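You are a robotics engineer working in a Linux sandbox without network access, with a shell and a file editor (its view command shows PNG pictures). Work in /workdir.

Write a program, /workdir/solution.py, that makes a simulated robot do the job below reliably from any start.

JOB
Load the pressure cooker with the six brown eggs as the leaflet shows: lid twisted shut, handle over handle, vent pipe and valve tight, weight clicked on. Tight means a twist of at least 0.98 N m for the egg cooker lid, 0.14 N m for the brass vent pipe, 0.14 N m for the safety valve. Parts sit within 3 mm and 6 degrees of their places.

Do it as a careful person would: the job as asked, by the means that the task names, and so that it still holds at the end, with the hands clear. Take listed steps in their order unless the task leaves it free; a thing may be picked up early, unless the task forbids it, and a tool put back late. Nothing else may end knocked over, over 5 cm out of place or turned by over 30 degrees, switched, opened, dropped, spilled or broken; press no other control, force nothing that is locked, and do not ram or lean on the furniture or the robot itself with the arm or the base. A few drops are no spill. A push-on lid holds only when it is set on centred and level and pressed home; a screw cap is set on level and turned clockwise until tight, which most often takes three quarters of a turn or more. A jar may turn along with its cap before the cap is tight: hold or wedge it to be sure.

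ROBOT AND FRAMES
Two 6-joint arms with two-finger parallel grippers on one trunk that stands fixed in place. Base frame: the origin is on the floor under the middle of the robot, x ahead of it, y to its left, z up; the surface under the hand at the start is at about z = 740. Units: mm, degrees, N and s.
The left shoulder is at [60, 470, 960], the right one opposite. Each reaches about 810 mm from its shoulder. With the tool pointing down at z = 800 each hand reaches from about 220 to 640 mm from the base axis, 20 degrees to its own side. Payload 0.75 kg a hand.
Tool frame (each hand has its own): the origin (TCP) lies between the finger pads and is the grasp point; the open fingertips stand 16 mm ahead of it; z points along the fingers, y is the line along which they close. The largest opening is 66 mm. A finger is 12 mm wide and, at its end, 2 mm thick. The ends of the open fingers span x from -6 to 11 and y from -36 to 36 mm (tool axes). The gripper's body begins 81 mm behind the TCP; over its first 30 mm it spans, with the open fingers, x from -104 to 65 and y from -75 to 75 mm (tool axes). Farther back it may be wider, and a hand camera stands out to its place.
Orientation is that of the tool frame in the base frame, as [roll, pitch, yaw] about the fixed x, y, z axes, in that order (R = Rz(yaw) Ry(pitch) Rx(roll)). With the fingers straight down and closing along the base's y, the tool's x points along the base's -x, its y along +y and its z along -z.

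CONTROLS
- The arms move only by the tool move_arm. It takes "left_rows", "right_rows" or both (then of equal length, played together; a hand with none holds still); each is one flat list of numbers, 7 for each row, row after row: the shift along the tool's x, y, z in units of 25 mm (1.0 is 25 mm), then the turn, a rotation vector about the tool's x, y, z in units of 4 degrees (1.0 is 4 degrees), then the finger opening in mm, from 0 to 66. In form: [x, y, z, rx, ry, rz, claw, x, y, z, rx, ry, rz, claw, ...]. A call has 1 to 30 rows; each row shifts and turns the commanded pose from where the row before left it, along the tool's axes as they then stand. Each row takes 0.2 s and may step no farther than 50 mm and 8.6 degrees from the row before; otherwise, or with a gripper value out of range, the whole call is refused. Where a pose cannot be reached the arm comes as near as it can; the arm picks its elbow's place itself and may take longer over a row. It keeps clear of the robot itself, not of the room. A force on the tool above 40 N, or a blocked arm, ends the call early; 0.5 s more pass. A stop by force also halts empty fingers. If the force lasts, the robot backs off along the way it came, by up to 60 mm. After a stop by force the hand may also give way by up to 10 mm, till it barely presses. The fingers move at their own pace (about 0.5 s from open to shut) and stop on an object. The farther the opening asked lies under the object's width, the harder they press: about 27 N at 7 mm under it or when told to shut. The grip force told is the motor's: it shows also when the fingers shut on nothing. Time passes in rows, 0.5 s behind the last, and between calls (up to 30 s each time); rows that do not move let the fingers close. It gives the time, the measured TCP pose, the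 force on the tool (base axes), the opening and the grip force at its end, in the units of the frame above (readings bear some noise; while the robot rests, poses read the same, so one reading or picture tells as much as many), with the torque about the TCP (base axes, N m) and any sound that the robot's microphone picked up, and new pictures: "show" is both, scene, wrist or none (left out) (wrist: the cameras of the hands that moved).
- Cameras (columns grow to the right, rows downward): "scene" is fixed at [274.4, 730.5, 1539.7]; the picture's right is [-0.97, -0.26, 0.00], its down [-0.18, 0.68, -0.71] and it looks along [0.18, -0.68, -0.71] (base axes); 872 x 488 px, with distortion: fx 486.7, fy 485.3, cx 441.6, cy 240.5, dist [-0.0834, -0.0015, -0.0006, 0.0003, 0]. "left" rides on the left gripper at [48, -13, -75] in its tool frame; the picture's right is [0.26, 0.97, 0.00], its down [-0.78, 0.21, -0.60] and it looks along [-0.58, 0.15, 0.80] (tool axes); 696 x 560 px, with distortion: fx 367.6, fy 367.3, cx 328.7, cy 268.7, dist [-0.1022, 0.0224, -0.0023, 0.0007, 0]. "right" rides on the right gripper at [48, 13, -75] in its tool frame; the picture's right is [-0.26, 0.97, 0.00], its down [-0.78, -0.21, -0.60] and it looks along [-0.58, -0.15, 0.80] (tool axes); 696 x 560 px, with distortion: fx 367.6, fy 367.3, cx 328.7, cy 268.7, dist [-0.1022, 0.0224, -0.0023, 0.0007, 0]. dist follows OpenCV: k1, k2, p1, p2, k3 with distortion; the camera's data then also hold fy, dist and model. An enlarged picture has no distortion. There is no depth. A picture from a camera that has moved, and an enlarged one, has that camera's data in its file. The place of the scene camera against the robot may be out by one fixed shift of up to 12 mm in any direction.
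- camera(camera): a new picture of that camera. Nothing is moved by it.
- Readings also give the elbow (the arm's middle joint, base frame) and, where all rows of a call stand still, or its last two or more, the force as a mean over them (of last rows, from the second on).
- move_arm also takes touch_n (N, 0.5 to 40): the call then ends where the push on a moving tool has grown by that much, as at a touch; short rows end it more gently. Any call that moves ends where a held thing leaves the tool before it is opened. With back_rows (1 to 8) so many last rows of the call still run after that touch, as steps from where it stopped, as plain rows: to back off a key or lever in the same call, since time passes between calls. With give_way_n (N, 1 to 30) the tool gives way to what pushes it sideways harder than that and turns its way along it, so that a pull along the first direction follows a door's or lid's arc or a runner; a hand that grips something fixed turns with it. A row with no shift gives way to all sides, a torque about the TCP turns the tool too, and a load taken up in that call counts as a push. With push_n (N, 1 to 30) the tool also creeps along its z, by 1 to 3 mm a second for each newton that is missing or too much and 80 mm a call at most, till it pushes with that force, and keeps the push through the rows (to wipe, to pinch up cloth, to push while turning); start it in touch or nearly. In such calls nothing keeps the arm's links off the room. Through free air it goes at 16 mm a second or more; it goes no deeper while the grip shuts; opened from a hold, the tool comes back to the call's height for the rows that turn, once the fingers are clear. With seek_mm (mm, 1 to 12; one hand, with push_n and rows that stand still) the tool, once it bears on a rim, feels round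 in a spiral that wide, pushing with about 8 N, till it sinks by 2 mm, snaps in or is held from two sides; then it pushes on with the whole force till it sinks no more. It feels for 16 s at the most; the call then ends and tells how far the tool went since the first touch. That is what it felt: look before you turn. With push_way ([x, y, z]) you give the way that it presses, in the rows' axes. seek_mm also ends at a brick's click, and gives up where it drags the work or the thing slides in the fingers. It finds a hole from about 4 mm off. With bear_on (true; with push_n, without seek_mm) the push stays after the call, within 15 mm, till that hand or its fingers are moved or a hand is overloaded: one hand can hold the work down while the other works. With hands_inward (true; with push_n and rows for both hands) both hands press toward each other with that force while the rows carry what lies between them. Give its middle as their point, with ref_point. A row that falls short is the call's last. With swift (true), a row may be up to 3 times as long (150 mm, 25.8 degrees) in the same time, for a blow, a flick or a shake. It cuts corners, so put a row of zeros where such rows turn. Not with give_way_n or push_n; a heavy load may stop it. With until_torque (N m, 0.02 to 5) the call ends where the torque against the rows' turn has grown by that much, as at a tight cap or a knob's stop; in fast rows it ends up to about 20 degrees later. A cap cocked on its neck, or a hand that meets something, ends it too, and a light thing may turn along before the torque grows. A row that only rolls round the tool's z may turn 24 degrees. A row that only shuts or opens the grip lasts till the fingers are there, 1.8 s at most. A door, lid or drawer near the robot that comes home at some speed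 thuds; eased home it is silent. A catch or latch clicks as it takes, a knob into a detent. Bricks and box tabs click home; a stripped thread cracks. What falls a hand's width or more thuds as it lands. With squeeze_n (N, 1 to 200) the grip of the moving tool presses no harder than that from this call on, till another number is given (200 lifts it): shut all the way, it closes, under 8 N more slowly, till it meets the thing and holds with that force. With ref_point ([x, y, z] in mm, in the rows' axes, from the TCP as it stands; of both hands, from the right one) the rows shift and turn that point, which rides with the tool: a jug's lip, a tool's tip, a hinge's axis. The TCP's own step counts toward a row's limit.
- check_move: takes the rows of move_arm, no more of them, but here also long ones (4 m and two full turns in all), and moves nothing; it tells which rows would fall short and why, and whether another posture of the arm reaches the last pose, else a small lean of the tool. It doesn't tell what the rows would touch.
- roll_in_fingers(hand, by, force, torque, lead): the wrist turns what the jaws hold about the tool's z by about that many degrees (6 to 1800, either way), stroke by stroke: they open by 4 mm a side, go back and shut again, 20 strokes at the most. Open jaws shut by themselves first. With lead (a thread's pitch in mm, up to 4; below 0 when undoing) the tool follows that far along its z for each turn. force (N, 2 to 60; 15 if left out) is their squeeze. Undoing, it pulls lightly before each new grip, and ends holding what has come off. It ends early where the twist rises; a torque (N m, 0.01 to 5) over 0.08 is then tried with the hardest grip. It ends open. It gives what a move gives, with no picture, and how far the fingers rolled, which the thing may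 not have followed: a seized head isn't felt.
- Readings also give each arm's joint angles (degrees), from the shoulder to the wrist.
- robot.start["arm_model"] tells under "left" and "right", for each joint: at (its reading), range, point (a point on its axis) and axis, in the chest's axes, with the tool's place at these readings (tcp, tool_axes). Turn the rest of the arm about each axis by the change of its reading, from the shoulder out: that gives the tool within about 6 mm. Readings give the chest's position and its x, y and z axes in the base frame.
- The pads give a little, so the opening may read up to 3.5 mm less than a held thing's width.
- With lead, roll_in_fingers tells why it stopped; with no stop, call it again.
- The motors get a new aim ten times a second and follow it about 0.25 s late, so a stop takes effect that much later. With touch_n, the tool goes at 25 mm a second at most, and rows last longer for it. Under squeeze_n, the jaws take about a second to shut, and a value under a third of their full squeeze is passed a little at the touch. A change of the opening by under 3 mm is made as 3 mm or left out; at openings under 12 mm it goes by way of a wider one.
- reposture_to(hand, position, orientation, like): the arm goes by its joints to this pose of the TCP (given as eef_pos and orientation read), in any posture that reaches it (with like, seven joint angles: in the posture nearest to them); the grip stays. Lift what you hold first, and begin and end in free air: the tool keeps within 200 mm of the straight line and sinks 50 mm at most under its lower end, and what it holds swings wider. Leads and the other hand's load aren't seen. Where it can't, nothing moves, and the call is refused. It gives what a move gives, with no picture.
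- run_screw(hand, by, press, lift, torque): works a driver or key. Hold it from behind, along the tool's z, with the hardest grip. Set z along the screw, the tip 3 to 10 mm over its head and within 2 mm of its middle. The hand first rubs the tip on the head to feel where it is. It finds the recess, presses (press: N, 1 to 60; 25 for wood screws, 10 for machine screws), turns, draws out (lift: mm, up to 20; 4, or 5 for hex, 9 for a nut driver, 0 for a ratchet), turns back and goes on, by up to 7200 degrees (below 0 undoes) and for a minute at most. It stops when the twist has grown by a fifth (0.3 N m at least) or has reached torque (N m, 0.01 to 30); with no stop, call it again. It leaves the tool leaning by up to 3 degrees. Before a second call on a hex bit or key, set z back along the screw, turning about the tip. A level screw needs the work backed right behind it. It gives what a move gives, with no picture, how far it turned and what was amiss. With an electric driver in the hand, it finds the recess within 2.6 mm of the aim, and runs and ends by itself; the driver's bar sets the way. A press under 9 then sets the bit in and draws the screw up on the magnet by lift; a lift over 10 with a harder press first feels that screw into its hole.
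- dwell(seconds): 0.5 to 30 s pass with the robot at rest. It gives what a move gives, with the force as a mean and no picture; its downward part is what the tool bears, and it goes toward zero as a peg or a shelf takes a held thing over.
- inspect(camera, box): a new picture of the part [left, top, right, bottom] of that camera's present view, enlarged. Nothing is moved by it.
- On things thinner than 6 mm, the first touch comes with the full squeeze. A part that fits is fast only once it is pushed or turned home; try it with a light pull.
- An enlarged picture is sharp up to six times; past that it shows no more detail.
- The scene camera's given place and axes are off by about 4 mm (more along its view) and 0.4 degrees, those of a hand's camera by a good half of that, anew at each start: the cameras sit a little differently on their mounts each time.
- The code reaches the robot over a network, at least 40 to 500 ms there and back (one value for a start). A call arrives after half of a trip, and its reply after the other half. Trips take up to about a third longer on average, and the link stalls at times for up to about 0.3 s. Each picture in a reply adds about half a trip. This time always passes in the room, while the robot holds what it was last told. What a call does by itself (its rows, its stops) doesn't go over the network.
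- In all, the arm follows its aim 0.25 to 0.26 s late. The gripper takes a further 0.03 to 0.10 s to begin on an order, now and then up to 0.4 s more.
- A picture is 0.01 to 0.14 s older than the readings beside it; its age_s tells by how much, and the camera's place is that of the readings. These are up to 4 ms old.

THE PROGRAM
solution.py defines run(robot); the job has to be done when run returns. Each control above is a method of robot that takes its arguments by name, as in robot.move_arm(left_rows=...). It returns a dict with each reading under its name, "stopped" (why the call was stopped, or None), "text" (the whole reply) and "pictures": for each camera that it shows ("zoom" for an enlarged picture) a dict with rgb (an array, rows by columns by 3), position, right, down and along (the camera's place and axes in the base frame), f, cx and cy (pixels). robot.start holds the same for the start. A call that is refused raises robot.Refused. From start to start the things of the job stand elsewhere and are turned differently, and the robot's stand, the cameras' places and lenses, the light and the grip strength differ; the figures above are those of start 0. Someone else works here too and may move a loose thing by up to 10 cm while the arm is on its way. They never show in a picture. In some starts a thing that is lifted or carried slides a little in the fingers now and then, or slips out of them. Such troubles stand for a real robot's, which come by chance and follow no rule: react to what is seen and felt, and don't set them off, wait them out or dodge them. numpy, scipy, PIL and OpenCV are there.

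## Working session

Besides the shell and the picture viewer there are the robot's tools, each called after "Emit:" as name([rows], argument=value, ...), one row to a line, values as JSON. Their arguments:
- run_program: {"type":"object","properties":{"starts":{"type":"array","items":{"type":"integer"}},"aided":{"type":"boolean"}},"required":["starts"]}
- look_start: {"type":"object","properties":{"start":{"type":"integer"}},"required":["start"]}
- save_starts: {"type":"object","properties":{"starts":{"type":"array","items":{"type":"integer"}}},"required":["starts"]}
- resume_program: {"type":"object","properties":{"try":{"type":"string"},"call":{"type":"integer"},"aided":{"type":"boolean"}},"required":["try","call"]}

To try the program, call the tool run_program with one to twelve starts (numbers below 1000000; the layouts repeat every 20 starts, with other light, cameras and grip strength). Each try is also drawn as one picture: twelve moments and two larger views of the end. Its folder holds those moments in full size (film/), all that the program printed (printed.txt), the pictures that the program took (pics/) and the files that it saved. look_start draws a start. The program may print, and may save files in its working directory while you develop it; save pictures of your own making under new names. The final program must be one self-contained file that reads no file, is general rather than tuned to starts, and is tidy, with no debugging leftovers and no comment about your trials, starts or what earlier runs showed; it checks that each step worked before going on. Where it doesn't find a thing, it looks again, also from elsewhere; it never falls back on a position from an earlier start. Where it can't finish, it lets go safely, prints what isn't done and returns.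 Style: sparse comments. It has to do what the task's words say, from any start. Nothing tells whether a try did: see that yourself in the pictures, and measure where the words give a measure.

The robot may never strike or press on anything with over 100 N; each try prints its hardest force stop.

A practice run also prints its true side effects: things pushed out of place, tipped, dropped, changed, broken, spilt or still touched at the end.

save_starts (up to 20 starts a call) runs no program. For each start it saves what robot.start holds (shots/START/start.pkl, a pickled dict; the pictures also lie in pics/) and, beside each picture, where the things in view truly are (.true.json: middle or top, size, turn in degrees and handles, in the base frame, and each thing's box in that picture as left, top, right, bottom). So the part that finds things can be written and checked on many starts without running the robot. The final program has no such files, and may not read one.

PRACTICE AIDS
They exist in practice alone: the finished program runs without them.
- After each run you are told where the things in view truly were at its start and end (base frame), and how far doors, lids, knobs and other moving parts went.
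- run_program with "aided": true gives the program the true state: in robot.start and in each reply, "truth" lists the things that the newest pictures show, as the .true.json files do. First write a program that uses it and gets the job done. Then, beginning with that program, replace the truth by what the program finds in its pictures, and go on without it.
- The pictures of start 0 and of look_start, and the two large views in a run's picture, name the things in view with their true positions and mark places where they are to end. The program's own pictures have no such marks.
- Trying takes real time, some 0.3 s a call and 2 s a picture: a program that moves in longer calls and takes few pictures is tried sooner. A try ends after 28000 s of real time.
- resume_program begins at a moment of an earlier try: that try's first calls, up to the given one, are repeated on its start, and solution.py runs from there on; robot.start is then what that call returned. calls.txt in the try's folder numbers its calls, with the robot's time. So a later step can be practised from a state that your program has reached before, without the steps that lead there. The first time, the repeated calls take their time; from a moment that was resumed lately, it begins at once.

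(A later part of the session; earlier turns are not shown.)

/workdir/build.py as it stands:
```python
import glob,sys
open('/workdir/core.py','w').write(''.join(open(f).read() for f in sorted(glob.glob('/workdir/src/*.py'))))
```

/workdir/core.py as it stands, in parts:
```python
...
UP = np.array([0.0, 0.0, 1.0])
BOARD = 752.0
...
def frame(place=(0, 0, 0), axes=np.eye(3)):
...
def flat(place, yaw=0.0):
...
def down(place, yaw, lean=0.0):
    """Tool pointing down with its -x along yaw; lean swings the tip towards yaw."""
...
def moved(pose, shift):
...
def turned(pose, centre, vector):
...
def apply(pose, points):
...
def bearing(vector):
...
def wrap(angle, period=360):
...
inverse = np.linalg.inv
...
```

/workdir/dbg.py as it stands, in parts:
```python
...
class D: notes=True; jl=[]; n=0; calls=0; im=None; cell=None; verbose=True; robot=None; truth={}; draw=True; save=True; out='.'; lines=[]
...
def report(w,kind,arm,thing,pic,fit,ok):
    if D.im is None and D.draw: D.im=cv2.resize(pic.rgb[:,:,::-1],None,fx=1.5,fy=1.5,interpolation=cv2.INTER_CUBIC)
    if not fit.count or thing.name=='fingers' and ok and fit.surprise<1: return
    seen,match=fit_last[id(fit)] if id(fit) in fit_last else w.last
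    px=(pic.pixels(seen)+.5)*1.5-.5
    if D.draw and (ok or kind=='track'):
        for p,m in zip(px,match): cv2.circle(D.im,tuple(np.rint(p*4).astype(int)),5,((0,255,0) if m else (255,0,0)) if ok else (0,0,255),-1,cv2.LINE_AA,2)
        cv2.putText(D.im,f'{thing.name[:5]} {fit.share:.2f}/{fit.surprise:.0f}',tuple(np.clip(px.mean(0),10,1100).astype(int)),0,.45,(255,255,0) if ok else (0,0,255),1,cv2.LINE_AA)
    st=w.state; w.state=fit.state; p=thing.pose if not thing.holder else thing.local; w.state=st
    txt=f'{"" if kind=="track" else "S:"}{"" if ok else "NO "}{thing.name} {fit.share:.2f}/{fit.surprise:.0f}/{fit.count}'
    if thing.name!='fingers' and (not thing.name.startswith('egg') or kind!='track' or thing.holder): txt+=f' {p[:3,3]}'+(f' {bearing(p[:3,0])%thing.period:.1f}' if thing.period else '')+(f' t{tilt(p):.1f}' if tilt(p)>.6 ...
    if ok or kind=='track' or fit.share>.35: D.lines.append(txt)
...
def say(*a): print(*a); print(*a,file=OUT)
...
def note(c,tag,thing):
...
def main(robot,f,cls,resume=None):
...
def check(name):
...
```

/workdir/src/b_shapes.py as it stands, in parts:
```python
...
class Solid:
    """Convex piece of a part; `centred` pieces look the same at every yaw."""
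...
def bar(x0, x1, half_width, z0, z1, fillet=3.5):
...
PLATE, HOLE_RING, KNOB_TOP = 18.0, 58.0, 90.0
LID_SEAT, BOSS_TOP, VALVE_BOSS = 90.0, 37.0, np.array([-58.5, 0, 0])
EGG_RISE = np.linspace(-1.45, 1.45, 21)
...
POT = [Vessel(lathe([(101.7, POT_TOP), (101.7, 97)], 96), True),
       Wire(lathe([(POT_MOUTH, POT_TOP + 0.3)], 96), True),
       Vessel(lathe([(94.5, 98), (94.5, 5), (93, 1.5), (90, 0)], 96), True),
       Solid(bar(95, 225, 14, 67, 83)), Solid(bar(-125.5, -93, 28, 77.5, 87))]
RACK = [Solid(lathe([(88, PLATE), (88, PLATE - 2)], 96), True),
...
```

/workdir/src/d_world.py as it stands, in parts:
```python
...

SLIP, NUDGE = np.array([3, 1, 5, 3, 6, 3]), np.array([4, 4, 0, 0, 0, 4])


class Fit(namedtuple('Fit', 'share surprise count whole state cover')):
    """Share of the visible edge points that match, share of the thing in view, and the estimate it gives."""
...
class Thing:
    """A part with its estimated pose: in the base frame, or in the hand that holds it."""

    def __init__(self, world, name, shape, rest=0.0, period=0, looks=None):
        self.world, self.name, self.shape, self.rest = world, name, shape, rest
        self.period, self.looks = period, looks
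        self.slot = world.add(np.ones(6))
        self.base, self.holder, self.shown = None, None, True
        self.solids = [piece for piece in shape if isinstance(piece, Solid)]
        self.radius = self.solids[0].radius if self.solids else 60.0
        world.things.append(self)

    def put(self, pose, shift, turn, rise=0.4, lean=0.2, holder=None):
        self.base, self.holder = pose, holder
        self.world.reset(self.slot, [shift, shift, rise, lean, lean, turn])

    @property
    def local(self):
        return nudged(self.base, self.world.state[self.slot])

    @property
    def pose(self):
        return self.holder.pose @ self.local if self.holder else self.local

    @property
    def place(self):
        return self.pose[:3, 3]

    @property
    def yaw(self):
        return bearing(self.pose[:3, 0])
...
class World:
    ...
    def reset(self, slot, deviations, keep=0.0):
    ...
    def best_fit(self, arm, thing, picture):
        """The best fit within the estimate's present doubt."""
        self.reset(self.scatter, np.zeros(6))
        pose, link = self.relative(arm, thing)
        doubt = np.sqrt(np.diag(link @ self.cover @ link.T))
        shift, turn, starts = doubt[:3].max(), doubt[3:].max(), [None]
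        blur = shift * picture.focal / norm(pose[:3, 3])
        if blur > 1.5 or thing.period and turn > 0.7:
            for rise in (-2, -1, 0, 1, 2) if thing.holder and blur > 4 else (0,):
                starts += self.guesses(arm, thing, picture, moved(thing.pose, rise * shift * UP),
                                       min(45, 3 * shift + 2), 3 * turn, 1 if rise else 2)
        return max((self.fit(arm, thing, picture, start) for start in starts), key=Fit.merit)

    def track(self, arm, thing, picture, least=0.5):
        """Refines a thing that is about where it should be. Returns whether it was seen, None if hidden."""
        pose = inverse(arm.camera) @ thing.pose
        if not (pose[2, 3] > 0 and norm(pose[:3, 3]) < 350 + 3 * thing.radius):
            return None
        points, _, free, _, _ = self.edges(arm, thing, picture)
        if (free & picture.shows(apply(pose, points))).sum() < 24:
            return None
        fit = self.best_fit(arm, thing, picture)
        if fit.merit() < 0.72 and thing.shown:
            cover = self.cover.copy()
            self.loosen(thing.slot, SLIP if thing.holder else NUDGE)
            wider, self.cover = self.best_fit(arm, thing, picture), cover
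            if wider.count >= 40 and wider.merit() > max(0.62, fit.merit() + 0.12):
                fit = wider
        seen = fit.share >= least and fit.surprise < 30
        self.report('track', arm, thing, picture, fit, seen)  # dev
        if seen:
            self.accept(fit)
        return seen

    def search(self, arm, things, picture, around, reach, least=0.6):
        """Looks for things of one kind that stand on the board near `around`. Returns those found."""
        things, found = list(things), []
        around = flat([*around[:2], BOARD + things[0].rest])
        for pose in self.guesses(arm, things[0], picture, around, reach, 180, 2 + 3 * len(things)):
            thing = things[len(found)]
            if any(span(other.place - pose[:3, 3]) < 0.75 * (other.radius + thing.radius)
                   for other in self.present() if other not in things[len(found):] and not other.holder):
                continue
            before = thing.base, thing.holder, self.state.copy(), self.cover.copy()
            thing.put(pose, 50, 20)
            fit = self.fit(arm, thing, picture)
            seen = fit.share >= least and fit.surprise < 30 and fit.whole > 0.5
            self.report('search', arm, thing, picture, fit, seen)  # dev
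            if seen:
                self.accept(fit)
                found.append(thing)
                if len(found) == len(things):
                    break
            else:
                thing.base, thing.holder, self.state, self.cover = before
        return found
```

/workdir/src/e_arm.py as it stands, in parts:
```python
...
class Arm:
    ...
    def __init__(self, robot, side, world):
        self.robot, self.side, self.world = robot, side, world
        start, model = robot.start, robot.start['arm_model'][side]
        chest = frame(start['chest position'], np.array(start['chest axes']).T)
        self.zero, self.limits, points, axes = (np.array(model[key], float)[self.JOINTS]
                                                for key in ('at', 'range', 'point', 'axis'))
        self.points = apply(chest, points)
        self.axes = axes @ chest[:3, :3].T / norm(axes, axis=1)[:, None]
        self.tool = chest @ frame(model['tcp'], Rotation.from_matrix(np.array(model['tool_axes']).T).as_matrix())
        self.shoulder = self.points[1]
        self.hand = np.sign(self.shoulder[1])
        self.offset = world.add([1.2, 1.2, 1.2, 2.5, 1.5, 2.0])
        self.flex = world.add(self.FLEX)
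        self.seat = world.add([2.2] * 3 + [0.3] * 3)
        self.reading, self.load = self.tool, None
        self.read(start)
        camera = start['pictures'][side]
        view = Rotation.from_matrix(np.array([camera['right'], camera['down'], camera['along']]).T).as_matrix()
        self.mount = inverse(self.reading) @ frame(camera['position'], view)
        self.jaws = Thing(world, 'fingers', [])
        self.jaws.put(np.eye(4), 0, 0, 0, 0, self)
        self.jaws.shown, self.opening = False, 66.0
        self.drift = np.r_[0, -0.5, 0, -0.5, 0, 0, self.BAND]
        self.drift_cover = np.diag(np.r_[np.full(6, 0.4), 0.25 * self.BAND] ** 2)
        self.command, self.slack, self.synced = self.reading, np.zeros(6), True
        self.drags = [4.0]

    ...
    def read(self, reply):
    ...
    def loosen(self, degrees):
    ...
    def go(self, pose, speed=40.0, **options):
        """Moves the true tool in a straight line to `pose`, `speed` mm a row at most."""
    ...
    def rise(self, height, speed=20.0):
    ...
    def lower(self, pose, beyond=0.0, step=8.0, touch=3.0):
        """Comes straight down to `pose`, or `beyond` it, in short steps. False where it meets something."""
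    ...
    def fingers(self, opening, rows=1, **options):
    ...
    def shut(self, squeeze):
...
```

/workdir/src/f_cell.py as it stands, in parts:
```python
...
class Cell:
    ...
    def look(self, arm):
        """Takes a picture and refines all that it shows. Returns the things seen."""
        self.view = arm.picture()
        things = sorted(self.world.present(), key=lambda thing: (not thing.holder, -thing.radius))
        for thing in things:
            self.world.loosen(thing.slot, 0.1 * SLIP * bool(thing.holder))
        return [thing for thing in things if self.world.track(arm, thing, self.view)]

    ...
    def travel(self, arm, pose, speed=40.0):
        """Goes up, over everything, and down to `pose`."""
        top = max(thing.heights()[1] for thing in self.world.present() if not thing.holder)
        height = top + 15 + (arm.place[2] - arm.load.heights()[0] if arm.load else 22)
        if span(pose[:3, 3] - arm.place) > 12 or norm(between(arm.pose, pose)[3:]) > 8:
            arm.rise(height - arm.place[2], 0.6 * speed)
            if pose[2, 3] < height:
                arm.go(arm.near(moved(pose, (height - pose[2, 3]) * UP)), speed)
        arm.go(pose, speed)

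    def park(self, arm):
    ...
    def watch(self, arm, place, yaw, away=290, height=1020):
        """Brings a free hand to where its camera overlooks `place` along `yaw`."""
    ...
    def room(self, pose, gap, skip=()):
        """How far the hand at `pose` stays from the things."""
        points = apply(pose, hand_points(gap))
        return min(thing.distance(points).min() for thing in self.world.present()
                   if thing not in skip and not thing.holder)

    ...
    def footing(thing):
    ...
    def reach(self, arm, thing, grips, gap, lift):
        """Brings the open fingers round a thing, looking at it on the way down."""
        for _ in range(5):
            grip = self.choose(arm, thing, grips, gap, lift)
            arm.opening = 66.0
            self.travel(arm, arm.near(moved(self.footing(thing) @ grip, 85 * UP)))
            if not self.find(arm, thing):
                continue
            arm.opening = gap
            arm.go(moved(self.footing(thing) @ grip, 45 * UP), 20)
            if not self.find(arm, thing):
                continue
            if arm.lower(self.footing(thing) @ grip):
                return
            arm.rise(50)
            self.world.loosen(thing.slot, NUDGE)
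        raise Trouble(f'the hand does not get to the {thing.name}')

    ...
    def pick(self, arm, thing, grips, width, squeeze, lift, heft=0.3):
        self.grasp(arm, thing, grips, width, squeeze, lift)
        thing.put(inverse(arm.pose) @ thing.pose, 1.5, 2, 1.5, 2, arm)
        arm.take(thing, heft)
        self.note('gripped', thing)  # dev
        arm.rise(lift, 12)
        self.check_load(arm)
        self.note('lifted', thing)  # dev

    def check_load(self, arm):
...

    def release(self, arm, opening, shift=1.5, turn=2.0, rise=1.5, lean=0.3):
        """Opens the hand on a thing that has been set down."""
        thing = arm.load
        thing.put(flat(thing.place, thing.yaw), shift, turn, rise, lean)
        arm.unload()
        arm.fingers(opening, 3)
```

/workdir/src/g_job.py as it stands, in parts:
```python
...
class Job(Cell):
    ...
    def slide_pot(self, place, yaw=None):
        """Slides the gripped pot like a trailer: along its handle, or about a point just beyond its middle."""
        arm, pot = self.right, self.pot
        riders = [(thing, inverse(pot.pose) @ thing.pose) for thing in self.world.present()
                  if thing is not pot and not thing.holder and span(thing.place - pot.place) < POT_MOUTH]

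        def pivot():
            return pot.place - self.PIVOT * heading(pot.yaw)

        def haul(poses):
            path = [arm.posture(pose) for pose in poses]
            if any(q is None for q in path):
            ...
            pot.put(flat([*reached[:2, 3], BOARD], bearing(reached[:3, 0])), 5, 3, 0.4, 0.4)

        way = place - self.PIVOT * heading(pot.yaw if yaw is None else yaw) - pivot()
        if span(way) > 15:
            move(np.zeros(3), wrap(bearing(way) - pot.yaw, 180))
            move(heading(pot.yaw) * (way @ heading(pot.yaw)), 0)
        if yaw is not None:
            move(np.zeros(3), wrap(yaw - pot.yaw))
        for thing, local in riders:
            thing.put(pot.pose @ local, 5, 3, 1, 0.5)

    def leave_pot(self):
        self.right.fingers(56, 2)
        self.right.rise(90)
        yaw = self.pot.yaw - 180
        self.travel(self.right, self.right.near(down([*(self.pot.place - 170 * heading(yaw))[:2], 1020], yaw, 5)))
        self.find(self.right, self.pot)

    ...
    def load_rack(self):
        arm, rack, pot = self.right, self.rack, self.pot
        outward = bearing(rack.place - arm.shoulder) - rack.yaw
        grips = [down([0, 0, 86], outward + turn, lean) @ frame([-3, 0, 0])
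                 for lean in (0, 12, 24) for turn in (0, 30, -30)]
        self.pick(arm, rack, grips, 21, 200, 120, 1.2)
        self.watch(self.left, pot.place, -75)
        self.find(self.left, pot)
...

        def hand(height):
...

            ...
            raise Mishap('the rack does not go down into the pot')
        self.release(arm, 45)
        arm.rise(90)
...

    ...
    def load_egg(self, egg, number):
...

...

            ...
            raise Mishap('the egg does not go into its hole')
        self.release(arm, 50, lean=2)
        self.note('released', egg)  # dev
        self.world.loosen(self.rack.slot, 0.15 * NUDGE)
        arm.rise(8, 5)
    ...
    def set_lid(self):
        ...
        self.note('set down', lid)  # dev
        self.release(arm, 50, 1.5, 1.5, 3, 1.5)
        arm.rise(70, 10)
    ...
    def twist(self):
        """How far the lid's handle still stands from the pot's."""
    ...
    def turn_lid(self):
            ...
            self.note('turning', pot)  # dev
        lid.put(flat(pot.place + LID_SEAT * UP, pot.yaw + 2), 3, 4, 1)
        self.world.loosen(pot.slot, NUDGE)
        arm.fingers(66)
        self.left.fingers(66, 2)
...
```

View /workdir/pics/m.png

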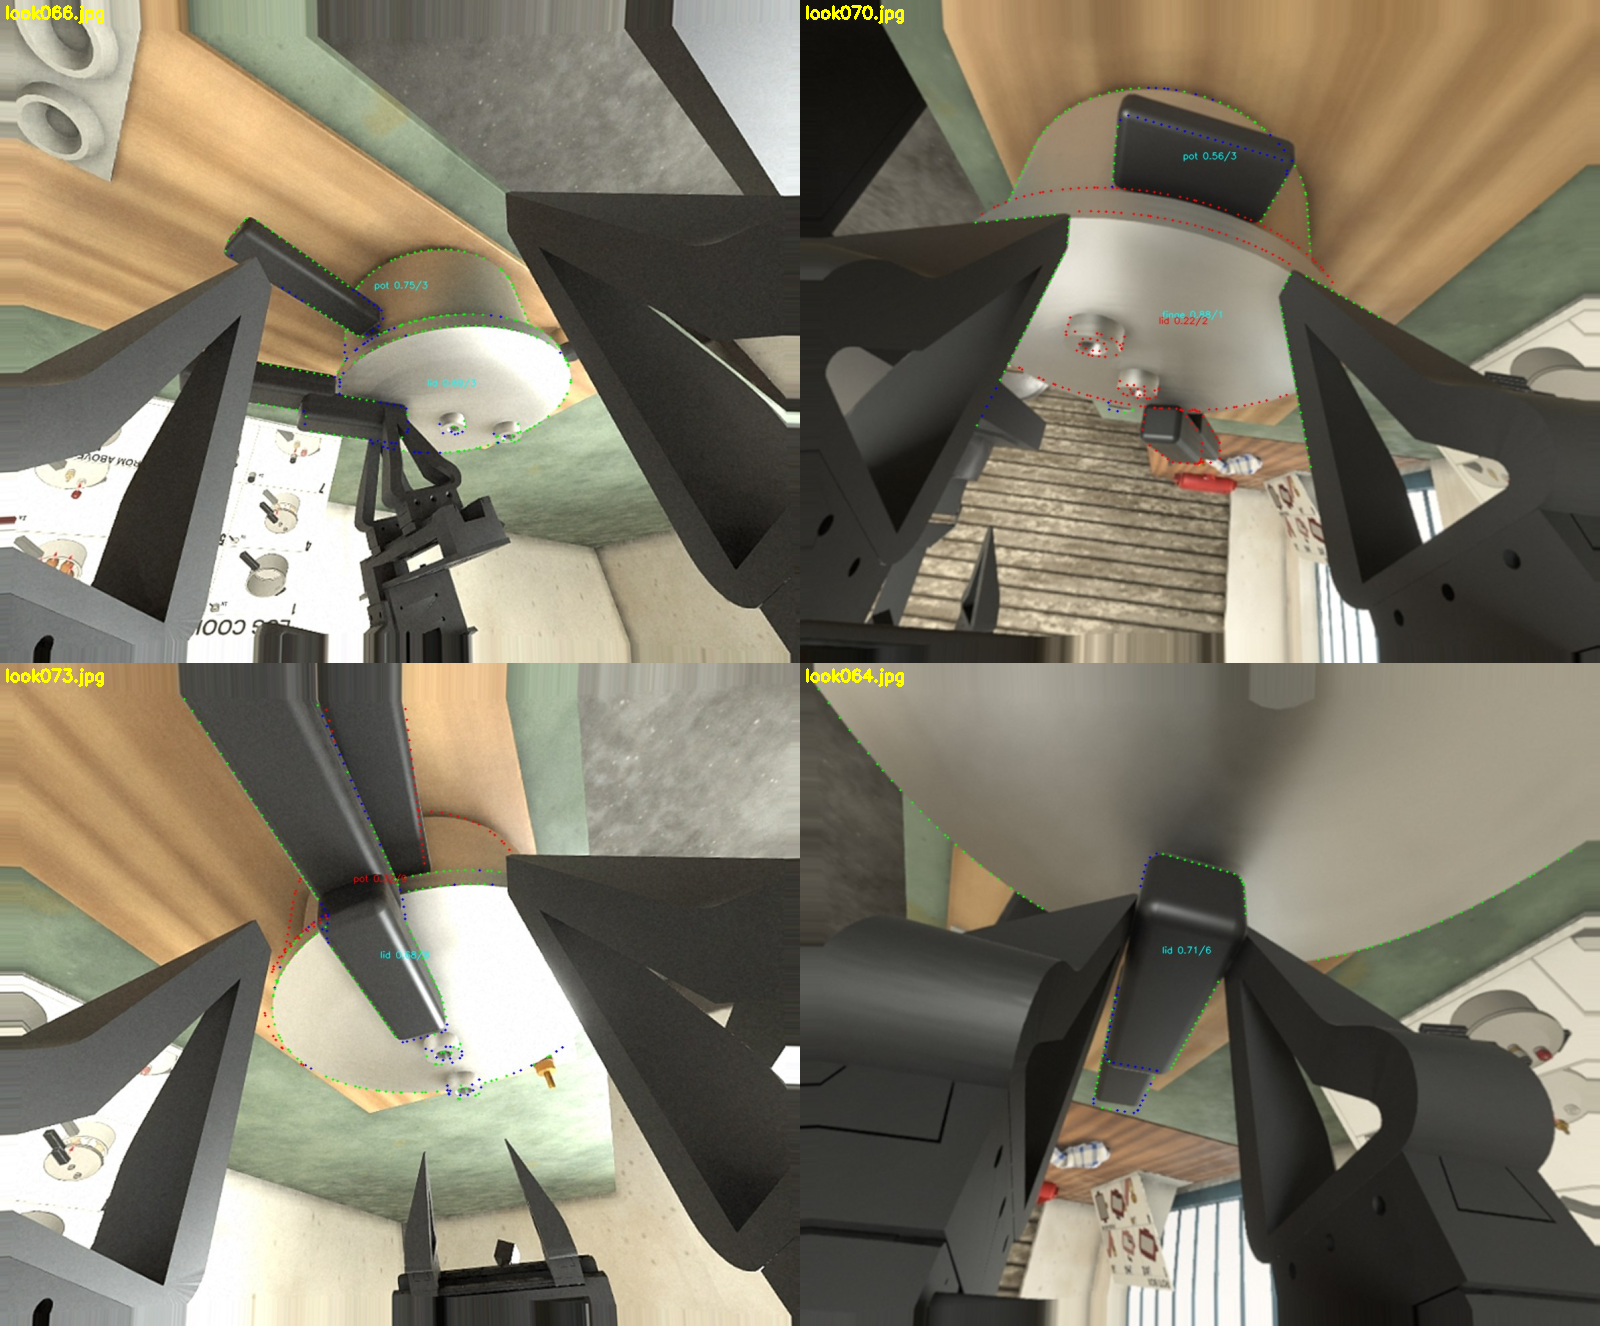

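```bash
cd /workdir; python3 - <<'EOF'
p='src/d_world.py'; s=open(p).read()
s=s.replace('''    """A part with its estimated pose: in the base frame, or in the hand that holds it."""''','''    """A part with its estimated pose: in the base frame, or relative to the hand or part that holds it."""''')
s=s.replace('''    def put(self, pose, shift, turn, rise=0.4, lean=0.2, holder=None):
        self.base, self.holder = pose, holder
        self.world.reset(self.slot, [shift, shift, rise, lean, lean, turn])
''','''    def put(self, pose, shift, turn, rise=0.4, lean=0.2, holder=None):
        self.base, self.holder = inverse(holder.pose) @ pose if holder else pose, holder
        self.world.reset(self.slot, [shift, shift, rise, lean, lean, turn])

    def disturb(self, scale=1.0):
        """Allows for the thing, and what it rests on, having moved a little."""
        if self.carried:
            self.world.loosen(self.slot, scale * np.array([3, 1, 5, 3, 6, 3]))
        elif self.holder:
            self.world.loosen(self.slot, scale * np.array([1, 1, 1, 0.5, 0.5, 4]))
            self.holder.disturb(scale)
        else:
            self.world.loosen(self.slot, scale * np.array([4, 4, 0, 0, 0, 3]))

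    @property
    def carried(self):
        return isinstance(self.holder, Arm)
''')
s=s.replace("SLIP, NUDGE = np.array([3, 1, 5, 3, 6, 3]), np.array([4, 4, 0, 0, 0, 4])\n\n\n","")
s=s.replace("if thing.holder and blur > 4","if thing.carried and blur > 4")
s=s.replace("self.loosen(thing.slot, SLIP if thing.holder else NUDGE)","thing.disturb()")
s=s.replace("and not other.holder):","and not other.carried):")
open(p,'w').write(s)
p='src/f_cell.py'; s=open(p).read()
s=s.replace("(not thing.holder, -thing.radius)","(not thing.carried, -thing.radius)")
s=s.replace("            self.world.loosen(thing.slot, 0.1 * SLIP * bool(thing.holder))","            thing.disturb(0.1 * thing.carried)")
s=s.replace("if not thing.holder)","if not thing.carried)").replace("and not thing.holder)","and not thing.carried)")
s=s.replace("self.world.loosen(thing.slot, NUDGE)","thing.disturb()")
s=s.replace("thing.put(inverse(arm.pose) @ thing.pose, 1.5, 2, 1.5, 2, arm)","thing.put(thing.pose, 1.5, 2, 1.5, 2, arm)")
s=s.replace('''    def release(self, arm, opening, shift=1.5, turn=2.0, rise=1.5, lean=0.3):
        """Opens the hand on a thing that has been set down."""
        thing = arm.load
        thing.put(flat(thing.place, thing.yaw), shift, turn, rise, lean)
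''','''    def release(self, arm, opening, onto, shift=1.5, turn=2.0, rise=1.5, lean=0.3):
        """Opens the hand on a thing that has been set down."""
        thing = arm.load
        thing.put(flat(thing.place, thing.yaw), shift, turn, rise, lean, onto)
''')
open(p,'w').write(s)
p='src/e_arm.py'; s=open(p).read()
s=s.replace("self.jaws.put(np.eye(4), 0, 0, 0, 0, self)","self.jaws.put(self.pose, 0, 0, 0, 0, self)")
open(p,'w').write(s)
p='src/g_job.py'; s=open(p).read()
a=s.index("        riders = ["); b=s.index("        def pivot():"); s=s[:a]+"\n"+s[b:]
a=s.index("        for thing, local in riders"); b=s.index("    def leave_pot"); s=s[:a]+"\n"+s[b:]
s=s.replace("self.release(arm, 45)","self.release(arm, 45, pot)").replace("self.release(arm, 50, lean=2)","self.release(arm, 50, self.rack, lean=2)").replace("self.release(arm, 50, 1.5, 1.5, 3, 1.5)","self.release(arm, 50, pot, 1.5, 1.5, 3, 1.5)")
s=s.replace("self.world.loosen(self.rack.slot, 0.15 * NUDGE)","self.rack.disturb(0.2)")
s=s.replace("""        lid.put(flat(pot.place + LID_SEAT * UP, pot.yaw + 2), 3, 4, 1)
        self.world.loosen(pot.slot, NUDGE)
""","""        lid.put(pot.pose @ flat(LID_SEAT * UP, 4), 0.5, 3, 0.5, 0.2, pot)
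        pot.disturb()
""")
s+='''
    def scissors(self, twist, radius=140.0, roll=14.0):
        """The grip across both handles, rolled so that it can press the lid's past the pot's."""
        offset = radius * np.radians(twist) + 6
        tips = np.array([radius, offset / 2, 79])
        return [turned(down(tips, 180, lean) @ frame([-3, 0, -17.5]), tips, [roll, 0, 0]) for lean in (0, 12)]

    def tighten_lid(self, squeezes=(14,)):
        arm, lid, pot = self.right, self.lid, self.pot
        self.reach(arm, pot, self.scissors(self.twist()), 66, 45)
        for squeeze in squeezes:
            arm.shut(squeeze)
            arm.go(arm.pose, touch=-np.inf)
            arm.fingers(0, 4)
            self.note(f'squeeze {squeeze}', lid)  # dev
            self.note(f'squeeze {squeeze}', pot)  # dev
        arm.fingers(66, 2)
        arm.rise(85)
        lid.disturb()
        self.look(arm)
        self.note('tight', lid)  # dev
        self.note('tight', pot)  # dev
'''
open(p,'w').write(s)
p='dbg.py'; s=open(p).read()
s=s.replace("p=thing.pose if not thing.holder else thing.local","p=thing.local if thing.carried else thing.pose").replace("kind!='track' or thing.holder)","kind!='track' or thing.carried)")
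open(p,'w').write(s)
p='src/b_shapes.py'; s=open(p).read()
s=s.replace("Solid(bar(-125.5, -93, 28, 77.5, 87))","Solid(bar(-128.5, -93, 29.5, 77, 87))")
open(p,'w').write(s)
EOF
python3 build.py; cat > solution.py <<'EOF'
import sys; sys.path.insert(0,'/workdir')
from dbg import *
def job(c):
    pot,lid=c.pot,c.lid; pot.shape=POT
    lp=lid.pose; rp=c.rack.pose
    c.rack.put(rp,1,2,holder=pot)
    for e in c.eggs: e.put(e.pose,1,1,holder=c.rack)
    pot.put(flat([*lp[:2,3],752],258),3,3); lid.put(flat(lp[:3,3],266),.5,3,.5,.2,pot)
    c.look(c.right); c.park(c.left); say('twist',c.twist())
    c.tighten_lid((4,6,8,10,12,15,18,22,27,200)); check('tight')
def run(robot): main(robot,job,Job,'/workdir/runs/025_start26/ck_turned.pkl')
EOF
```

```text
(no output)
```

Emit:
resume_program(try="025_start26", call=433, aided=true)

```text
start 26: the program ran to its end; ended at 828 s after 82 calls; force stops 0; side effects: none; picture: runs/026_start26/film.png
truly, at the start (base frame, mm): egg rack middle [570.0, -275.0, 797.0], turned -90.0 degrees; brown egg middle [433.0, -270.0, 785.0], turned -90.0 degrees; brown egg middle [433.0, -335.0, 785.0], turned -90.0 degrees; brown egg middle [433.0, -400.0, 785.0], turned -90.0 degrees; brown egg middle [371.0, -270.0, 785.0], turned -90.0 degrees; brown egg middle [371.0, -335.0, 785.0], turned -90.0 degrees; brown egg middle [371.0, -400.0, 785.0], turned -90.0 degrees; egg cooker lid middle [502.0, 237.0, 779.0], turned -55.0 degrees; brass vent pipe middle [380.0, 370.0, 777.0], turned -90.0 degrees; safety valve middle [380.0, 305.0, 768.0], turned -90.0 degrees; whistle weight middle [380.0, 240.0, 770.0], turned -90.0 degrees; egg cooker pot middle [508.0, -51.0, 802.0], turned -50.0 degrees; cooker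 parts board middle [500.0, -20.0, 754.0], turned -90.0 degrees
truly, at the end (base frame, mm): egg cooker lid middle [428.0, 17.0, 869.0], turned -11.0 degrees; brass vent pipe middle [380.0, 370.0, 777.0], turned -90.0 degrees; safety valve middle [380.0, 305.0, 768.0], turned -90.0 degrees; whistle weight middle [380.0, 240.0, 770.0], turned -90.0 degrees; egg cooker pot middle [427.0, 27.0, 802.0], turned -14.0 degrees; cooker parts board middle [500.0, -20.0, 754.0], turned -90.0 degrees
twist 8.092268540999441
calls 515 looks 77 cpu 3 wall 247
```

```bash
cd /workdir; cat runs/026_start26/log.txt | sed 's/  */ /g; s/est .*| true//' | cut -c1-200 | grep -v "n2 at.*supp -\?[012]\.[0-9]$"
```

```text
 look 74 [434] right at [412. -73.5 933.6]
 lid 0.70/4/241 [439.1 73.1 841.8] 265.5; pot 0.86/3/44 [439.7 72.8 751.9] 257.4
 [435] l n5 at [466.3 193.5 980.2] lag [ 0.9 -0.7 -0. 0. -0. -0.2] F [ 0.7 -0.9 -5.3] M [-0.09, -0.09, -0.02] gap 66.1
 [436] l n18 at [ 260.2 401.3 1063.8] lag [-0.1 -1.6 -3. 0.6 0.9 0.2] F [ 3.6 -1.8 2.1] M [-0.1, -0.07, -0.07] gap 66.1
twist 8.092268540999441
 [437] r n4 at [417.7 -62.4 934.6] lag [ 0.5 -0.4 -1.6 -0.1 -0.1 -0.4] F [ -7.5 -10.9 -2.4] M [0.08, 0.04, 0.04] gap 66.1
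 look 75 [438] right at [417.7 -62.4 934.6]
 lid 0.73/6/231 [438.8 72.9 842. ] 265.6; pot 0.76/1/32 [439.5 72.9 752. ] 257.5
 [439] r n3 at [418.6 -64.1 894.6] lag [-0.5 1.3 -1.4 0.2 0.2 0.2] F [1.9 1.2 3.6] M [-0.03, 0.1, 0.03] gap 66.1
 look 76 [440] right at [418.6 -64.1 894.6]
 lid 0.61/2/268 [439. 73.1 842. ] 265.5; pot 0.83/1/47 [439.7 72.9 752.1] 257.4
 [445] r n3 at [418.4 -62.8 855. ] lag [-0. 0.2 0.7 0.1 0.1 -0.3] F [1.8 1.1 3.2] M [-0.04, 0.1, 0.05] gap 66.1 supp 0.1
 [447] r fingers 0 {'squeeze_n': 4} gap 58.9 force 5.2 at [419. -64.2 845.4]
 [448] r fingers 0 {} gap 58.7 force 5.3 at [419. -64.2 845.4]
 [449] r n1 at [419. -64.2 845.4] lag [-0. -0. 0. 0. -0. 0.] F [2.7 3.3 5.9] M [-0.12, 0.25, 0.09] gap 58.7 supp 2.8
 [450] r fingers 0 {} gap 58.7 force 5.1 at [419. -64.2 845.4]
 NOTE squeeze 4: lid  [438.1 75.3 842. ] yaw 265 tilt 0 z [842.0, 896.0] 
 NOTE squeeze 4: pot  [437.9 75.3 752. ] yaw 257 tilt 0 z [752.0, 852.0] 
 [453] r fingers 0 {'squeeze_n': 6} gap 58.7 force 5.0 at [419. -64.2 845.3]
 [454] r fingers 0 {} gap 58.7 force 4.8 at [419. -64.2 845.3]
 [455] r n1 at [419. -64.2 845.3] lag [-0. -0. -0. 0. -0. 0.] F [1.1 2.9 4.2] M [-0.12, 0.25, 0.09] gap 58.7 supp 1.1
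 [456] r fingers 0 {} gap 58.7 force 5.1 at [419. -64.2 845.3]
 NOTE squeeze 6: lid  [437.1 75.3 842. ] yaw 265 tilt 0 z [842.0, 896.0] 
 NOTE squeeze 6: pot  [437.9 75.3 752. ] yaw 257 tilt 0 z [752.0, 852.0] 
 [459] r fingers 0 {'squeeze_n': 8} gap 58.7 force 5.2 at [418.9 -64.2 845.3]
 [460] r fingers 0 {} gap 57.6 force 6.8 at [418.7 -63.9 845.4]
 [461] r fingers 0 {} gap 57.4 force 6.3 at [418.7 -64. 845.4]
 [462] r n1 at [418.7 -64. 845.4] lag [-0. -0. -0. 0. -0. 0.] F [-4.4 -5.2 2.9] M [0.24, 0.24, 0.15] gap 57.4 supp -0.2
 [463] r fingers 0 {} gap 57.4 force 6.5 at [418.7 -64. 845.4]
 NOTE squeeze 8: lid  [437.1 75.3 842. ] yaw 265 tilt 0 z [842.0, 896.0] 
 NOTE squeeze 8: pot  [437.9 75.3 752. ] yaw 257 tilt 0 z [752.0, 852.0] 
 [466] r fingers 0 {'squeeze_n': 10} gap 54.2 force 7.9 at [417.2 -64. 845. ]
 [467] r fingers 0 {} gap 50.6 force 8.2 at [415.8 -63.4 844.4]
 [468] r fingers 0 {} gap 48.1 force 7.4 at [415. -63.1 844.3]
 [469] r fingers 0 {} gap 45.7 force 7.8 at [414.3 -62.9 843.8]
 [470] r fingers 0 {} gap 43.7 force 8.0 at [413.8 -62.5 843.7]
 [471] r n1 at [413.8 -62.5 843.6] lag [-0. -0. 0.1 0. -0. 0. ] F [3.8 5.1 7.6] M [-0.05, 0.58, 0.17] gap 43.6 supp 4.5
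 [472] r fingers 0 {} gap 43.6 force 9.6 at [413.8 -62.4 843.6]
 NOTE squeeze 10: lid  [438.2 75.6 842. ] yaw 260 tilt 0 z [842.0, 896.0] 
 NOTE squeeze 10: pot  [438.1 75.4 752. ] yaw 258 tilt 0 z [752.0, 852.0] 
 [475] r fingers 0 {'squeeze_n': 12} gap 43.6 force 9.7 at [413.7 -62.4 843.6]
 [476] r fingers 0 {} gap 43.6 force 10.2 at [413.7 -62.5 843.6]
 [477] r n1 at [413.6 -62.5 843.6] lag [ 0.1 -0. 0. -0. -0.1 -0. ] F [-3.5 -4.7 3.4] M [0.23, 0.35, 0.2] gap 43.6 supp 0.3
 [478] r fingers 0 {} gap 43.6 force 10.1 at [413.6 -62.5 843.6]
 NOTE squeeze 12: lid  [438.2 75.6 842. ] yaw 260 tilt 0 z [842.0, 896.0] 
 NOTE squeeze 12: pot  [438.1 75.4 752. ] yaw 258 tilt 0 z [752.0, 852.0] 
 [481] r fingers 0 {'squeeze_n': 15} gap 43.4 force 13.1 at [413.6 -62.5 843.6]
 [482] r fingers 0 {} gap 43.4 force 13.0 at [413.6 -62.5 843.6]
 [483] r n1 at [413.6 -62.4 843.6] lag [-0. -0.1 -0. 0. -0. 0. ] F [1.5 2.8 5.1] M [-0.01, 0.65, 0.22] gap 43.4 supp 2.0
 [484] r fingers 0 {} gap 43.4 force 12.8 at [413.6 -62.4 843.6]
 NOTE squeeze 15: lid  [438.2 75.6 842. ] yaw 260 tilt 0 z [842.0, 896.0] 
 NOTE squeeze 15: pot  [438.1 75.4 752. ] yaw 258 tilt 0 z [752.0, 852.0] 
 [487] r fingers 0 {'squeeze_n': 18} gap 43.4 force 16.3 at [413.5 -62.4 843.6]
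 [488] r fingers 0 {} gap 43.4 force 16.8 at [413.4 -62.4 843.6]
 [489] r n1 at [413.4 -62.4 843.6] lag [-0. -0. -0. 0. -0. 0.] F [-0.6 -1.7 4.5] M [0.25, 0.54, 0.2] gap 43.4 supp 1.4
 [490] r fingers 0 {} gap 43.4 force 16.1 at [413.4 -62.4 843.6]
 NOTE squeeze 18: lid  [438.2 75.6 842. ] yaw 260 tilt 0 z [842.0, 896.0] 
 NOTE squeeze 18: pot  [438.1 75.4 752. ] yaw 258 tilt 0 z [752.0, 852.0] 
 [493] r fingers 0 {'squeeze_n': 22} gap 43.2 force 19.5 at [413.3 -62.4 843.6]
 [494] r fingers 0 {} gap 43.2 force 19.3 at [413.3 -62.4 843.5]
 [495] r n1 at [413.3 -62.4 843.5] lag [-0. -0. -0. 0. -0. 0.] F [1.3 1.7 6. ] M [-0.03, 0.79, 0.29] gap 43.2 supp 2.9
 [496] r fingers 0 {} gap 43.2 force 19.5 at [413.3 -62.4 843.5]
 NOTE squeeze 22: lid  [438.2 75.6 842. ] yaw 260 tilt 0 z [842.0, 896.0] 
 NOTE squeeze 22: pot  [438.1 75.4 752. ] yaw 258 tilt 0 z [752.0, 852.0] 
 [499] r fingers 0 {'squeeze_n': 27} gap 42.8 force 25.5 at [412.8 -62.5 843.3]
 [500] r fingers 0 {} gap 42.8 force 25.5 at [412.7 -62.5 843.3]
 [501] r n1 at [412.7 -62.5 843.3] lag [-0. -0. -0. 0. -0. 0.] F [1.5 2.3 6.4] M [0.02, 0.95, 0.33] gap 42.8 supp 3.3
 [502] r fingers 0 {} gap 42.8 force 25.0 at [412.6 -62.4 843.3]
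 NOTE squeeze 27: lid  [438.2 75.6 842. ] yaw 260 tilt 0 z [842.0, 896.0] 
 NOTE squeeze 27: pot  [438.9 75.3 752. ] yaw 257 tilt 0 z [752.0, 852.0] 
 [505] r fingers 0 {'squeeze_n': 200} gap 42.1 force 32.9 at [411.2 -63.1 843.6]
 [506] r fingers 0 {} gap 42.1 force 33.3 at [411. -63.2 843.5]
 [507] r n1 at [411. -63.2 843.5] lag [-0. -0. -0. -0. -0.1 0.1] F [2.1 3.1 7.4] M [0.13, 1.14, 0.34] gap 42.1 supp 4.3
 [508] r fingers 0 {} gap 41.9 force 32.9 at [410.8 -63.3 843.5]
 NOTE squeeze 200: lid  [438.2 74.4 842. ] yaw 259 tilt 0 z [842.0, 896.0] 
 NOTE squeeze 200: pot  [438.7 74.1 752. ] yaw 256 tilt 0 z [752.0, 852.0] 
 [511] r fingers 66 {} gap 66.1 force 0.1 at [410.4 -65.4 840.8]
 [512] r n6 at [409.6 -64.6 924.6] lag [ 0.7 -0.8 1.5 0.1 -0.3 -0.4] F [-1.1 0.2 -4.8] M [0.02, -0.12, -0.06] gap 66.1
 look 77 [513] right at [409.6 -64.6 924.6]
 lid 0.67/3/242 [439.6 69.3 842.3] 258.7; pot 0.68/9/38 [442.4 68.8 752.1] 259.1
 NOTE tight: lid  [439.2 74.4 842. ] yaw 259 tilt 0 z [842.0, 896.0] 
 NOTE tight: pot  [438.7 74.1 752. ] yaw 256 tilt 0 z [752.0, 852.0] 
== checkpoint tight call 515
calls 515 looks 77 cpu 3 wall 247
```

```bash
cd /workdir
python3 - <<'EOF'
p='src/d_world.py'; s=open(p).read()
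s=s.replace("self.base, self.holder, self.shown = None, None, True","self.base, self.holder, self.shown, self.watched = None, None, True, True")
open(p,'w').write(s)
p='src/f_cell.py'; s=open(p).read()
s=s.replace("if self.world.track(arm, thing, self.view)]","if thing.watched and self.world.track(arm, thing, self.view)]")
open(p,'w').write(s)
p='src/g_job.py'; s=open(p).read()
a=s.index("    def tighten_lid")
s=s[:a]+'''    def tighten_lid(self):
        arm, lid, pot = self.right, self.lid, self.pot
        self.reach(arm, pot, self.scissors(self.twist()), 66, 45)
        arm.shut(20)
        arm.go(arm.pose, touch=-np.inf)
        arm.shut(20)
        twist = (arm.gap - 38.4) / 2.5
        self.note(f'tight {twist}', lid)  # dev
        self.note('tight', pot)  # dev
        arm.fingers(66, 2)
        arm.rise(85)
        self.seal(twist)
        self.look(arm)

    def seal(self, twist):
        """From now on the lid stands for the whole cooker."""
        lid, pot = self.lid, self.pot
        lid.put(flat([*lid.place[:2], BOARD + LID_SEAT], pot.yaw + twist), 3, 3, 0.5)
        pot.put(lid.pose @ flat(-LID_SEAT * UP, -twist), 0, 0, 0, 0, lid)
        lid.rest, pot.watched = LID_SEAT, False
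        for thing in (self.rack, *self.eggs):
            thing.shown = False

    def boss(self, at):
        return apply(self.lid.pose, at + BOSS_TOP * UP)

    def bring(self, part, at):
        arm = self.left
        outward = bearing(part.place - arm.shoulder) - bearing(self.footing(part)[:3, 0])
        yaws = sorted(range(0, 360, 60), key=lambda yaw: abs(wrap(yaw - outward)))
        self.pick(arm, part, [down([0, 0, 20], yaw) @ frame([-0.7, 0, 0]) for yaw in yaws], 24, 200, 40)

        def hand(height):
            pose = down([0, 0, 0], bearing(self.boss(at) - arm.shoulder) + 40)
            return moved(pose, self.boss(at) + height * UP - apply(pose, apply(part.local, [0, 0, -STUD])))

        self.travel(arm, hand(55), 25)
        self.check_load(arm)
        arm.lower(hand(28))
        self.check_load(arm)
        self.note('over', part)  # dev
        self.note('over', self.lid)  # dev
        arm.lower(hand(4))
        self.note(f'boss {self.boss(at)}', part)  # dev
        return hand
'''
open(p,'w').write(s)
p='src/b_shapes.py'; s=open(p).read()
s=s.replace("LID_SEAT, BOSS_TOP, VALVE_BOSS = 90.0, 37.0, np.array([-58.5, 0, 0])","LID_SEAT, BOSS_TOP, VALVE_BOSS, STUD = 90.0, 37.0, np.array([-58.5, 0, 0]), 8.0")
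open(p,'w').write(s)
EOF
python3 build.py; cat > solution.py <<'EOF'
import sys; sys.path.insert(0,'/workdir')
from dbg import *
def job(c):
    for t in c.world.things: t.watched=True
    c.pot.put(flat(c.pot.place,256),1,1); c.lid.put(flat([439.6,69.3,842],259),1,1); c.seal(3); c.look(c.right)
    c.watch(c.right,c.lid.place+40*UP,c.lid.yaw+150,230,960); c.look(c.right)
    a=c.left; hand=c.bring(c.pipe,np.zeros(3)); check('pipeover')
    c.look(c.right)
    for h in (0,-3,-6,-9,-12):
        ok=a.go(hand(h),5,touch=3); c.note(f'h {h}',c.pipe)
        if not ok: break
    c.look(c.right); c.look(a); check('pipein')
    for k in range(3):
        r=D.robot.roll_in_fingers(hand='left',by=360,force=15,torque=0.2,lead=1.0); a.read(r); print(a.place,a.q,a.force,a.moment,a.gap,r['clock']); c.note('rolled',c.pipe)
    c.look(c.right)
def run(robot): main(robot,job,Job,'/workdir/runs/026_start26/ck_tight.pkl')
EOF
```

```text
(no output)
```

Emit:
resume_program(try="026_start26", call=515, aided=true)

```text
start 26: the program ran to its end; ended at 1067 s after 50 calls; force stops 0; side effects: none; picture: runs/027_start26/film.png
truly, at the start (base frame, mm): egg rack middle [570.0, -275.0, 797.0], turned -90.0 degrees; brown egg middle [433.0, -270.0, 785.0], turned -90.0 degrees; brown egg middle [433.0, -335.0, 785.0], turned -90.0 degrees; brown egg middle [433.0, -400.0, 785.0], turned -90.0 degrees; brown egg middle [371.0, -270.0, 785.0], turned -90.0 degrees; brown egg middle [371.0, -335.0, 785.0], turned -90.0 degrees; brown egg middle [371.0, -400.0, 785.0], turned -90.0 degrees; egg cooker lid middle [502.0, 237.0, 779.0], turned -55.0 degrees; brass vent pipe middle [380.0, 370.0, 777.0], turned -90.0 degrees; safety valve middle [380.0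, 305.0, 768.0], turned -90.0 degrees; whistle weight middle [380.0, 240.0, 770.0], turned -90.0 degrees; egg cooker pot middle [508.0, -51.0, 802.0], turned -50.0 degrees; cooker parts board middle [500.0, -20.0, 754.0], turned -90.0 degrees
truly, at the end (base frame, mm): egg cooker lid middle [428.0, 17.0, 869.0], turned -11.0 degrees; brass vent pipe middle [439.0, 74.0, 896.0], turned -49.0 degrees; whistle weight middle [380.0, 240.0, 770.0], turned -90.0 degrees; egg cooker pot middle [428.0, 27.0, 802.0], turned -13.0 degrees; cooker parts board middle [500.0, -20.0, 754.0], turned -90.0 degrees
calls 565 looks 88 cpu 5 wall 313
```

```bash
cd /workdir; cat runs/027_start26/log.txt | sed 's/  */ /g' | cut -c1-420 | grep -v "n[23] at.*supp -\?[012]\.[0-9]$"
```

```text
 look 78 [516] right at [409.5 -64.5 924.3]
 lid 0.62/2/238 [438.5 68.9 841.9] 258.9
 [517] r n1 at [409.4 -64.8 932.6] lag [ 0.2 0.4 -0.5 -0.1 0. 0.3] F [-0.8 0.1 -4.2] M [0.03, -0.09, -0.07] gap 66.1
 [518] r n6 at [ 289. -105.1 961.6] lag [-1.9 0.6 -1.1 -0.4 0.6 0.1] F [5. 7.6 0.1] M [-0.09, -0.04, 0.05] gap 66.1
 look 79 [519] right at [ 289. -105.1 961.6]
 lid 0.82/3/193 [441.7 73. 841.9] 257.7
 [520] l n6 at [384.9 366.9 932. ] lag [ 0. 1.6 0.2 0.1 -0.3 0.5] F [-6.1 1.1 -0.6] M [0.05, 0.06, 0.01] gap 66.1
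 [521] l n2 at [381.5 368.4 868.7] lag [ 3.5 0.1 0.3 -0.1 -0.5 -0.1] F [ 1.3 -1. 1.5] M [0.06, 0.01, -0.07] gap 66.1
 look 80 [522] left at [381.5 368.4 868.7]
 weight 0.74/1/70 [383.7 238.6 751.8]; safety valve 0.79/1/70 [384.2 303.3 764.1] 59.9; vent pipe 0.74/1/70 [384.7 368.5 764. ]
 [523] l n3 at [385.3 367.4 828.2] lag [0.2 1. 0.8 0.1 0.2 0.3] F [ 1. -1.2 3. ] M [0.01, 0.06, 0.02] gap 40.0
 look 81 [524] left at [385.3 367.4 828.2]
 weight 0.74/1/33 [383.8 238.6 751.8]; safety valve 0.84/1/70 [384.3 303.4 764.1] 59.9; vent pipe 0.72/2/66 [384.8 368.6 763.9]
 [531] l fingers 0 {'squeeze_n': 200} gap 22.7 force 33.1 at [385.2 368.2 783.5]
 [532] l fingers 0 {} gap 22.7 force 33.5 at [385.1 368.2 783.5]
 NOTE gripped: vent pipe est [384.8 368.6 763.9] yaw 3.1 tilt 0.0 [ 0. -0.] | true [379. 370. 764.] yaw 0 tilt 0 z [756.0, 798.0] 
 [534] l n5 at [384.2 370.4 822.7] lag [ 1. -2.2 0.7 -0.4 -0.1 -0.6] F [ 1.7 0.1 -4.5] M [-0.08, -0.1, -0.05] gap 22.7
 look 82 [535] left at [384.2 370.4 822.7]
 vent pipe 0.74/1/55 [ 0.9 0.1 20.6] t0.8; weight 0.77/1/24 [383.7 238.6 751.8]; safety valve 0.86/1/70 [384.2 303.4 764. ] 59.9
 NOTE lifted: vent pipe est [383.5 370.4 802.8] yaw 3.6 tilt 1.1 [ 0.9 -0.6] | true [379. 372. 804.] yaw 0 tilt 0 z [796.0, 838.0] 
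 [537] l n9 at [385. 373.3 930.1] lag [-0.4 -3. 0.6 -0.1 0.3 -0.3] F [-0.2 -0.1 -5.4] M [0.03, -0.06, 0.04] gap 22.7
 [538] l n16 at [442.7 72.1 959.3] lag [ 0.3 0.8 2.7 -0.6 0. -0.6] F [-11. 11.8 -3.8] M [-0.14, 0.06, -0.05] gap 22.7
 look 83 [539] left at [442.7 72.1 959.3]
 vent pipe 0.66/0/56 [ 0.8 0.1 20.8] t1.0; lid 0.72/2/174 [441.2 73.1 841.9] 258.0; weight 0.63/0/70 [383.6 238.6 751.8]; safety valve 0.87/1/70 [384.1 303.5 764.1] 59.8
 look 84 [543] left at [444.4 74.8 935. ]
 vent pipe 0.73/0/56 [ 0.8 0.1 20.8] t1.2; lid 0.69/3/167 [441.6 73.1 841.9] 257.9; weight 0.62/1/57 [383.5 238.6 751.7]; safety valve 0.71/0/39 [384. 303.5 764.1] 59.8
 NOTE over: vent pipe est [443.3 75.3 914.1] yaw 356.5 tilt 1.5 [ 1.4 -0.6] | true [440. 76. 915.] yaw 0 tilt 0 z [907.0, 950.0] 
 NOTE over: lid est [441.6 73.1 842. ] yaw 257.9 tilt 0.1 [-0. 0.1] | true [439.2 74.4 842. ] yaw 259 tilt 0 z [842.0, 896.0] 
 NOTE boss [441.5 73.1 879. ]: vent pipe est [441. 74. 891.3] yaw 356.7 tilt 1.4 [ 1.3 -0.4] | true [438. 76. 892.] yaw 0 tilt 0 z [884.0, 926.0] 
== checkpoint pipeover call 549
 look 85 [550] right at [ 288.9 -105.3 961.4]
 NO vent pipe 0.35/1/68 [ 0.7 0.1 21.2] t1.1; lid 0.75/5/183 [441.7 73.2 842. ] 257.9
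 NOTE h 0: vent pipe est [441.2 74.2 886.8] yaw 356.3 tilt 1.3 [ 1.2 -0.4] | true [438. 76. 888.] yaw 0 tilt 0 z [880.0, 922.0] 
 [553] l n1 at [443.6 73.1 906.5] lag [-1. -0.1 -1.6 0.3 0.3 0. ] F [ 0.1 -0.5 2.2] M [0.01, 0.08, -0.06] gap 22.7 supp 0.0
 NOTE h -3: vent pipe est [443. 73.1 885.6] yaw 356.6 tilt 0.9 [ 0.8 -0.1] | true [440. 74. 887.] yaw 0 tilt 0 z [879.0, 921.0] 
 [555] l n2 at [443. 73.1 903.4] lag [-0.4 -0.1 -1.5 -0. 0.1 -0.1] F [ 0.6 -0.6 5.9] M [-0.03, 0.17, -0.1] gap 22.7 supp 3.7
 NOTE h -6: vent pipe est [442.3 73.2 882.5] yaw 356.7 tilt 1.1 [ 1. -0.4] | true [439. 75. 884.] yaw 0 tilt 0 z [876.0, 918.0] 
 look 86 [557] right at [ 288.6 -105.3 961.4]
 NO vent pipe 0.39/1/68 [ 0.8 0.1 21.5] t1.1; lid 0.76/4/179 [441.7 73.2 842. ] 257.9
 look 87 [558] left at [443.1 73.1 903.3]
 vent pipe 0.68/0/54 [ 1. 0.1 20.9] t1.5; lid 0.72/1/135 [441.7 73.3 842. ] 257.9; weight 0.55/0/43 [383.7 238.6 751.7]
== checkpoint pipein call 558
 [559] roll_in_fingers {'hand': 'left', 'by': 360, 'force': 15, 'torque': 0.2, 'lead': 1.0} | the arm has no room for the strokes | fingers rolled: 244.0 / strokes: 5 / stopped: the arm has no room for the strokes
[441.1 73.9 900.2] [ 45.6 44.1 52.5 0.8 84.7 -150.9] [ 4.3 -5.3 0.7] [ 0.1 -0. 0.1] 22.9 919.4
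 NOTE rolled: vent pipe est [442.1 73.5 879.3] yaw 166.2 tilt 1.7 [-1.7 0.2] | true [438. 75. 883.] yaw 0 tilt 0 z [875.0, 917.0] 
 [561] roll_in_fingers {'hand': 'left', 'by': 360, 'force': 15, 'torque': 0.2, 'lead': 1.0} | the twist at the wrist rose to the torque asked for | fingers rolled: 81.0 / strokes: 3 / stopped: the twist at the wrist rose to the torque asked for
[441.6 73.2 887.3] [ 46. 44.9 53.5 -0.2 83.1 -124.4] [ 0. -0.6 0.1] [-0.1 -0. -0. ] 66.1 991.7
 NOTE rolled: vent pipe est [442.9 73.7 866.4] yaw 192.1 tilt 2.7 [-2.4 -1.3] | true [439. 74. 883.] yaw 0 tilt 0 z [875.0, 917.0] 
 [563] roll_in_fingers {'hand': 'left', 'by': 360, 'force': 15, 'torque': 0.2, 'lead': 1.0} | None | fingers rolled: 10.0 / strokes: 3
[439.8 73.2 890.6] [ 46.3 44.2 54.1 -0.6 82.9 -164.8] [ 1. -1.5 0.4] [-0. -0.1 0.1] 65.5 1065.6
 NOTE rolled: vent pipe est [441.1 73. 869.7] yaw 151.3 tilt 2.6 [-2.6 -0.4] | true [439. 74. 883.] yaw 0 tilt 0 z [875.0, 917.0] 
 look 88 [565] right at [ 288.5 -105.4 961.5]
 NO vent pipe 0.27/5/54 [ 1.1 0.2 21.4] t1.3; lid 0.54/11/174 [441.7 73.2 842. ] 257.9
calls 565 looks 88 cpu 5 wall 313
```

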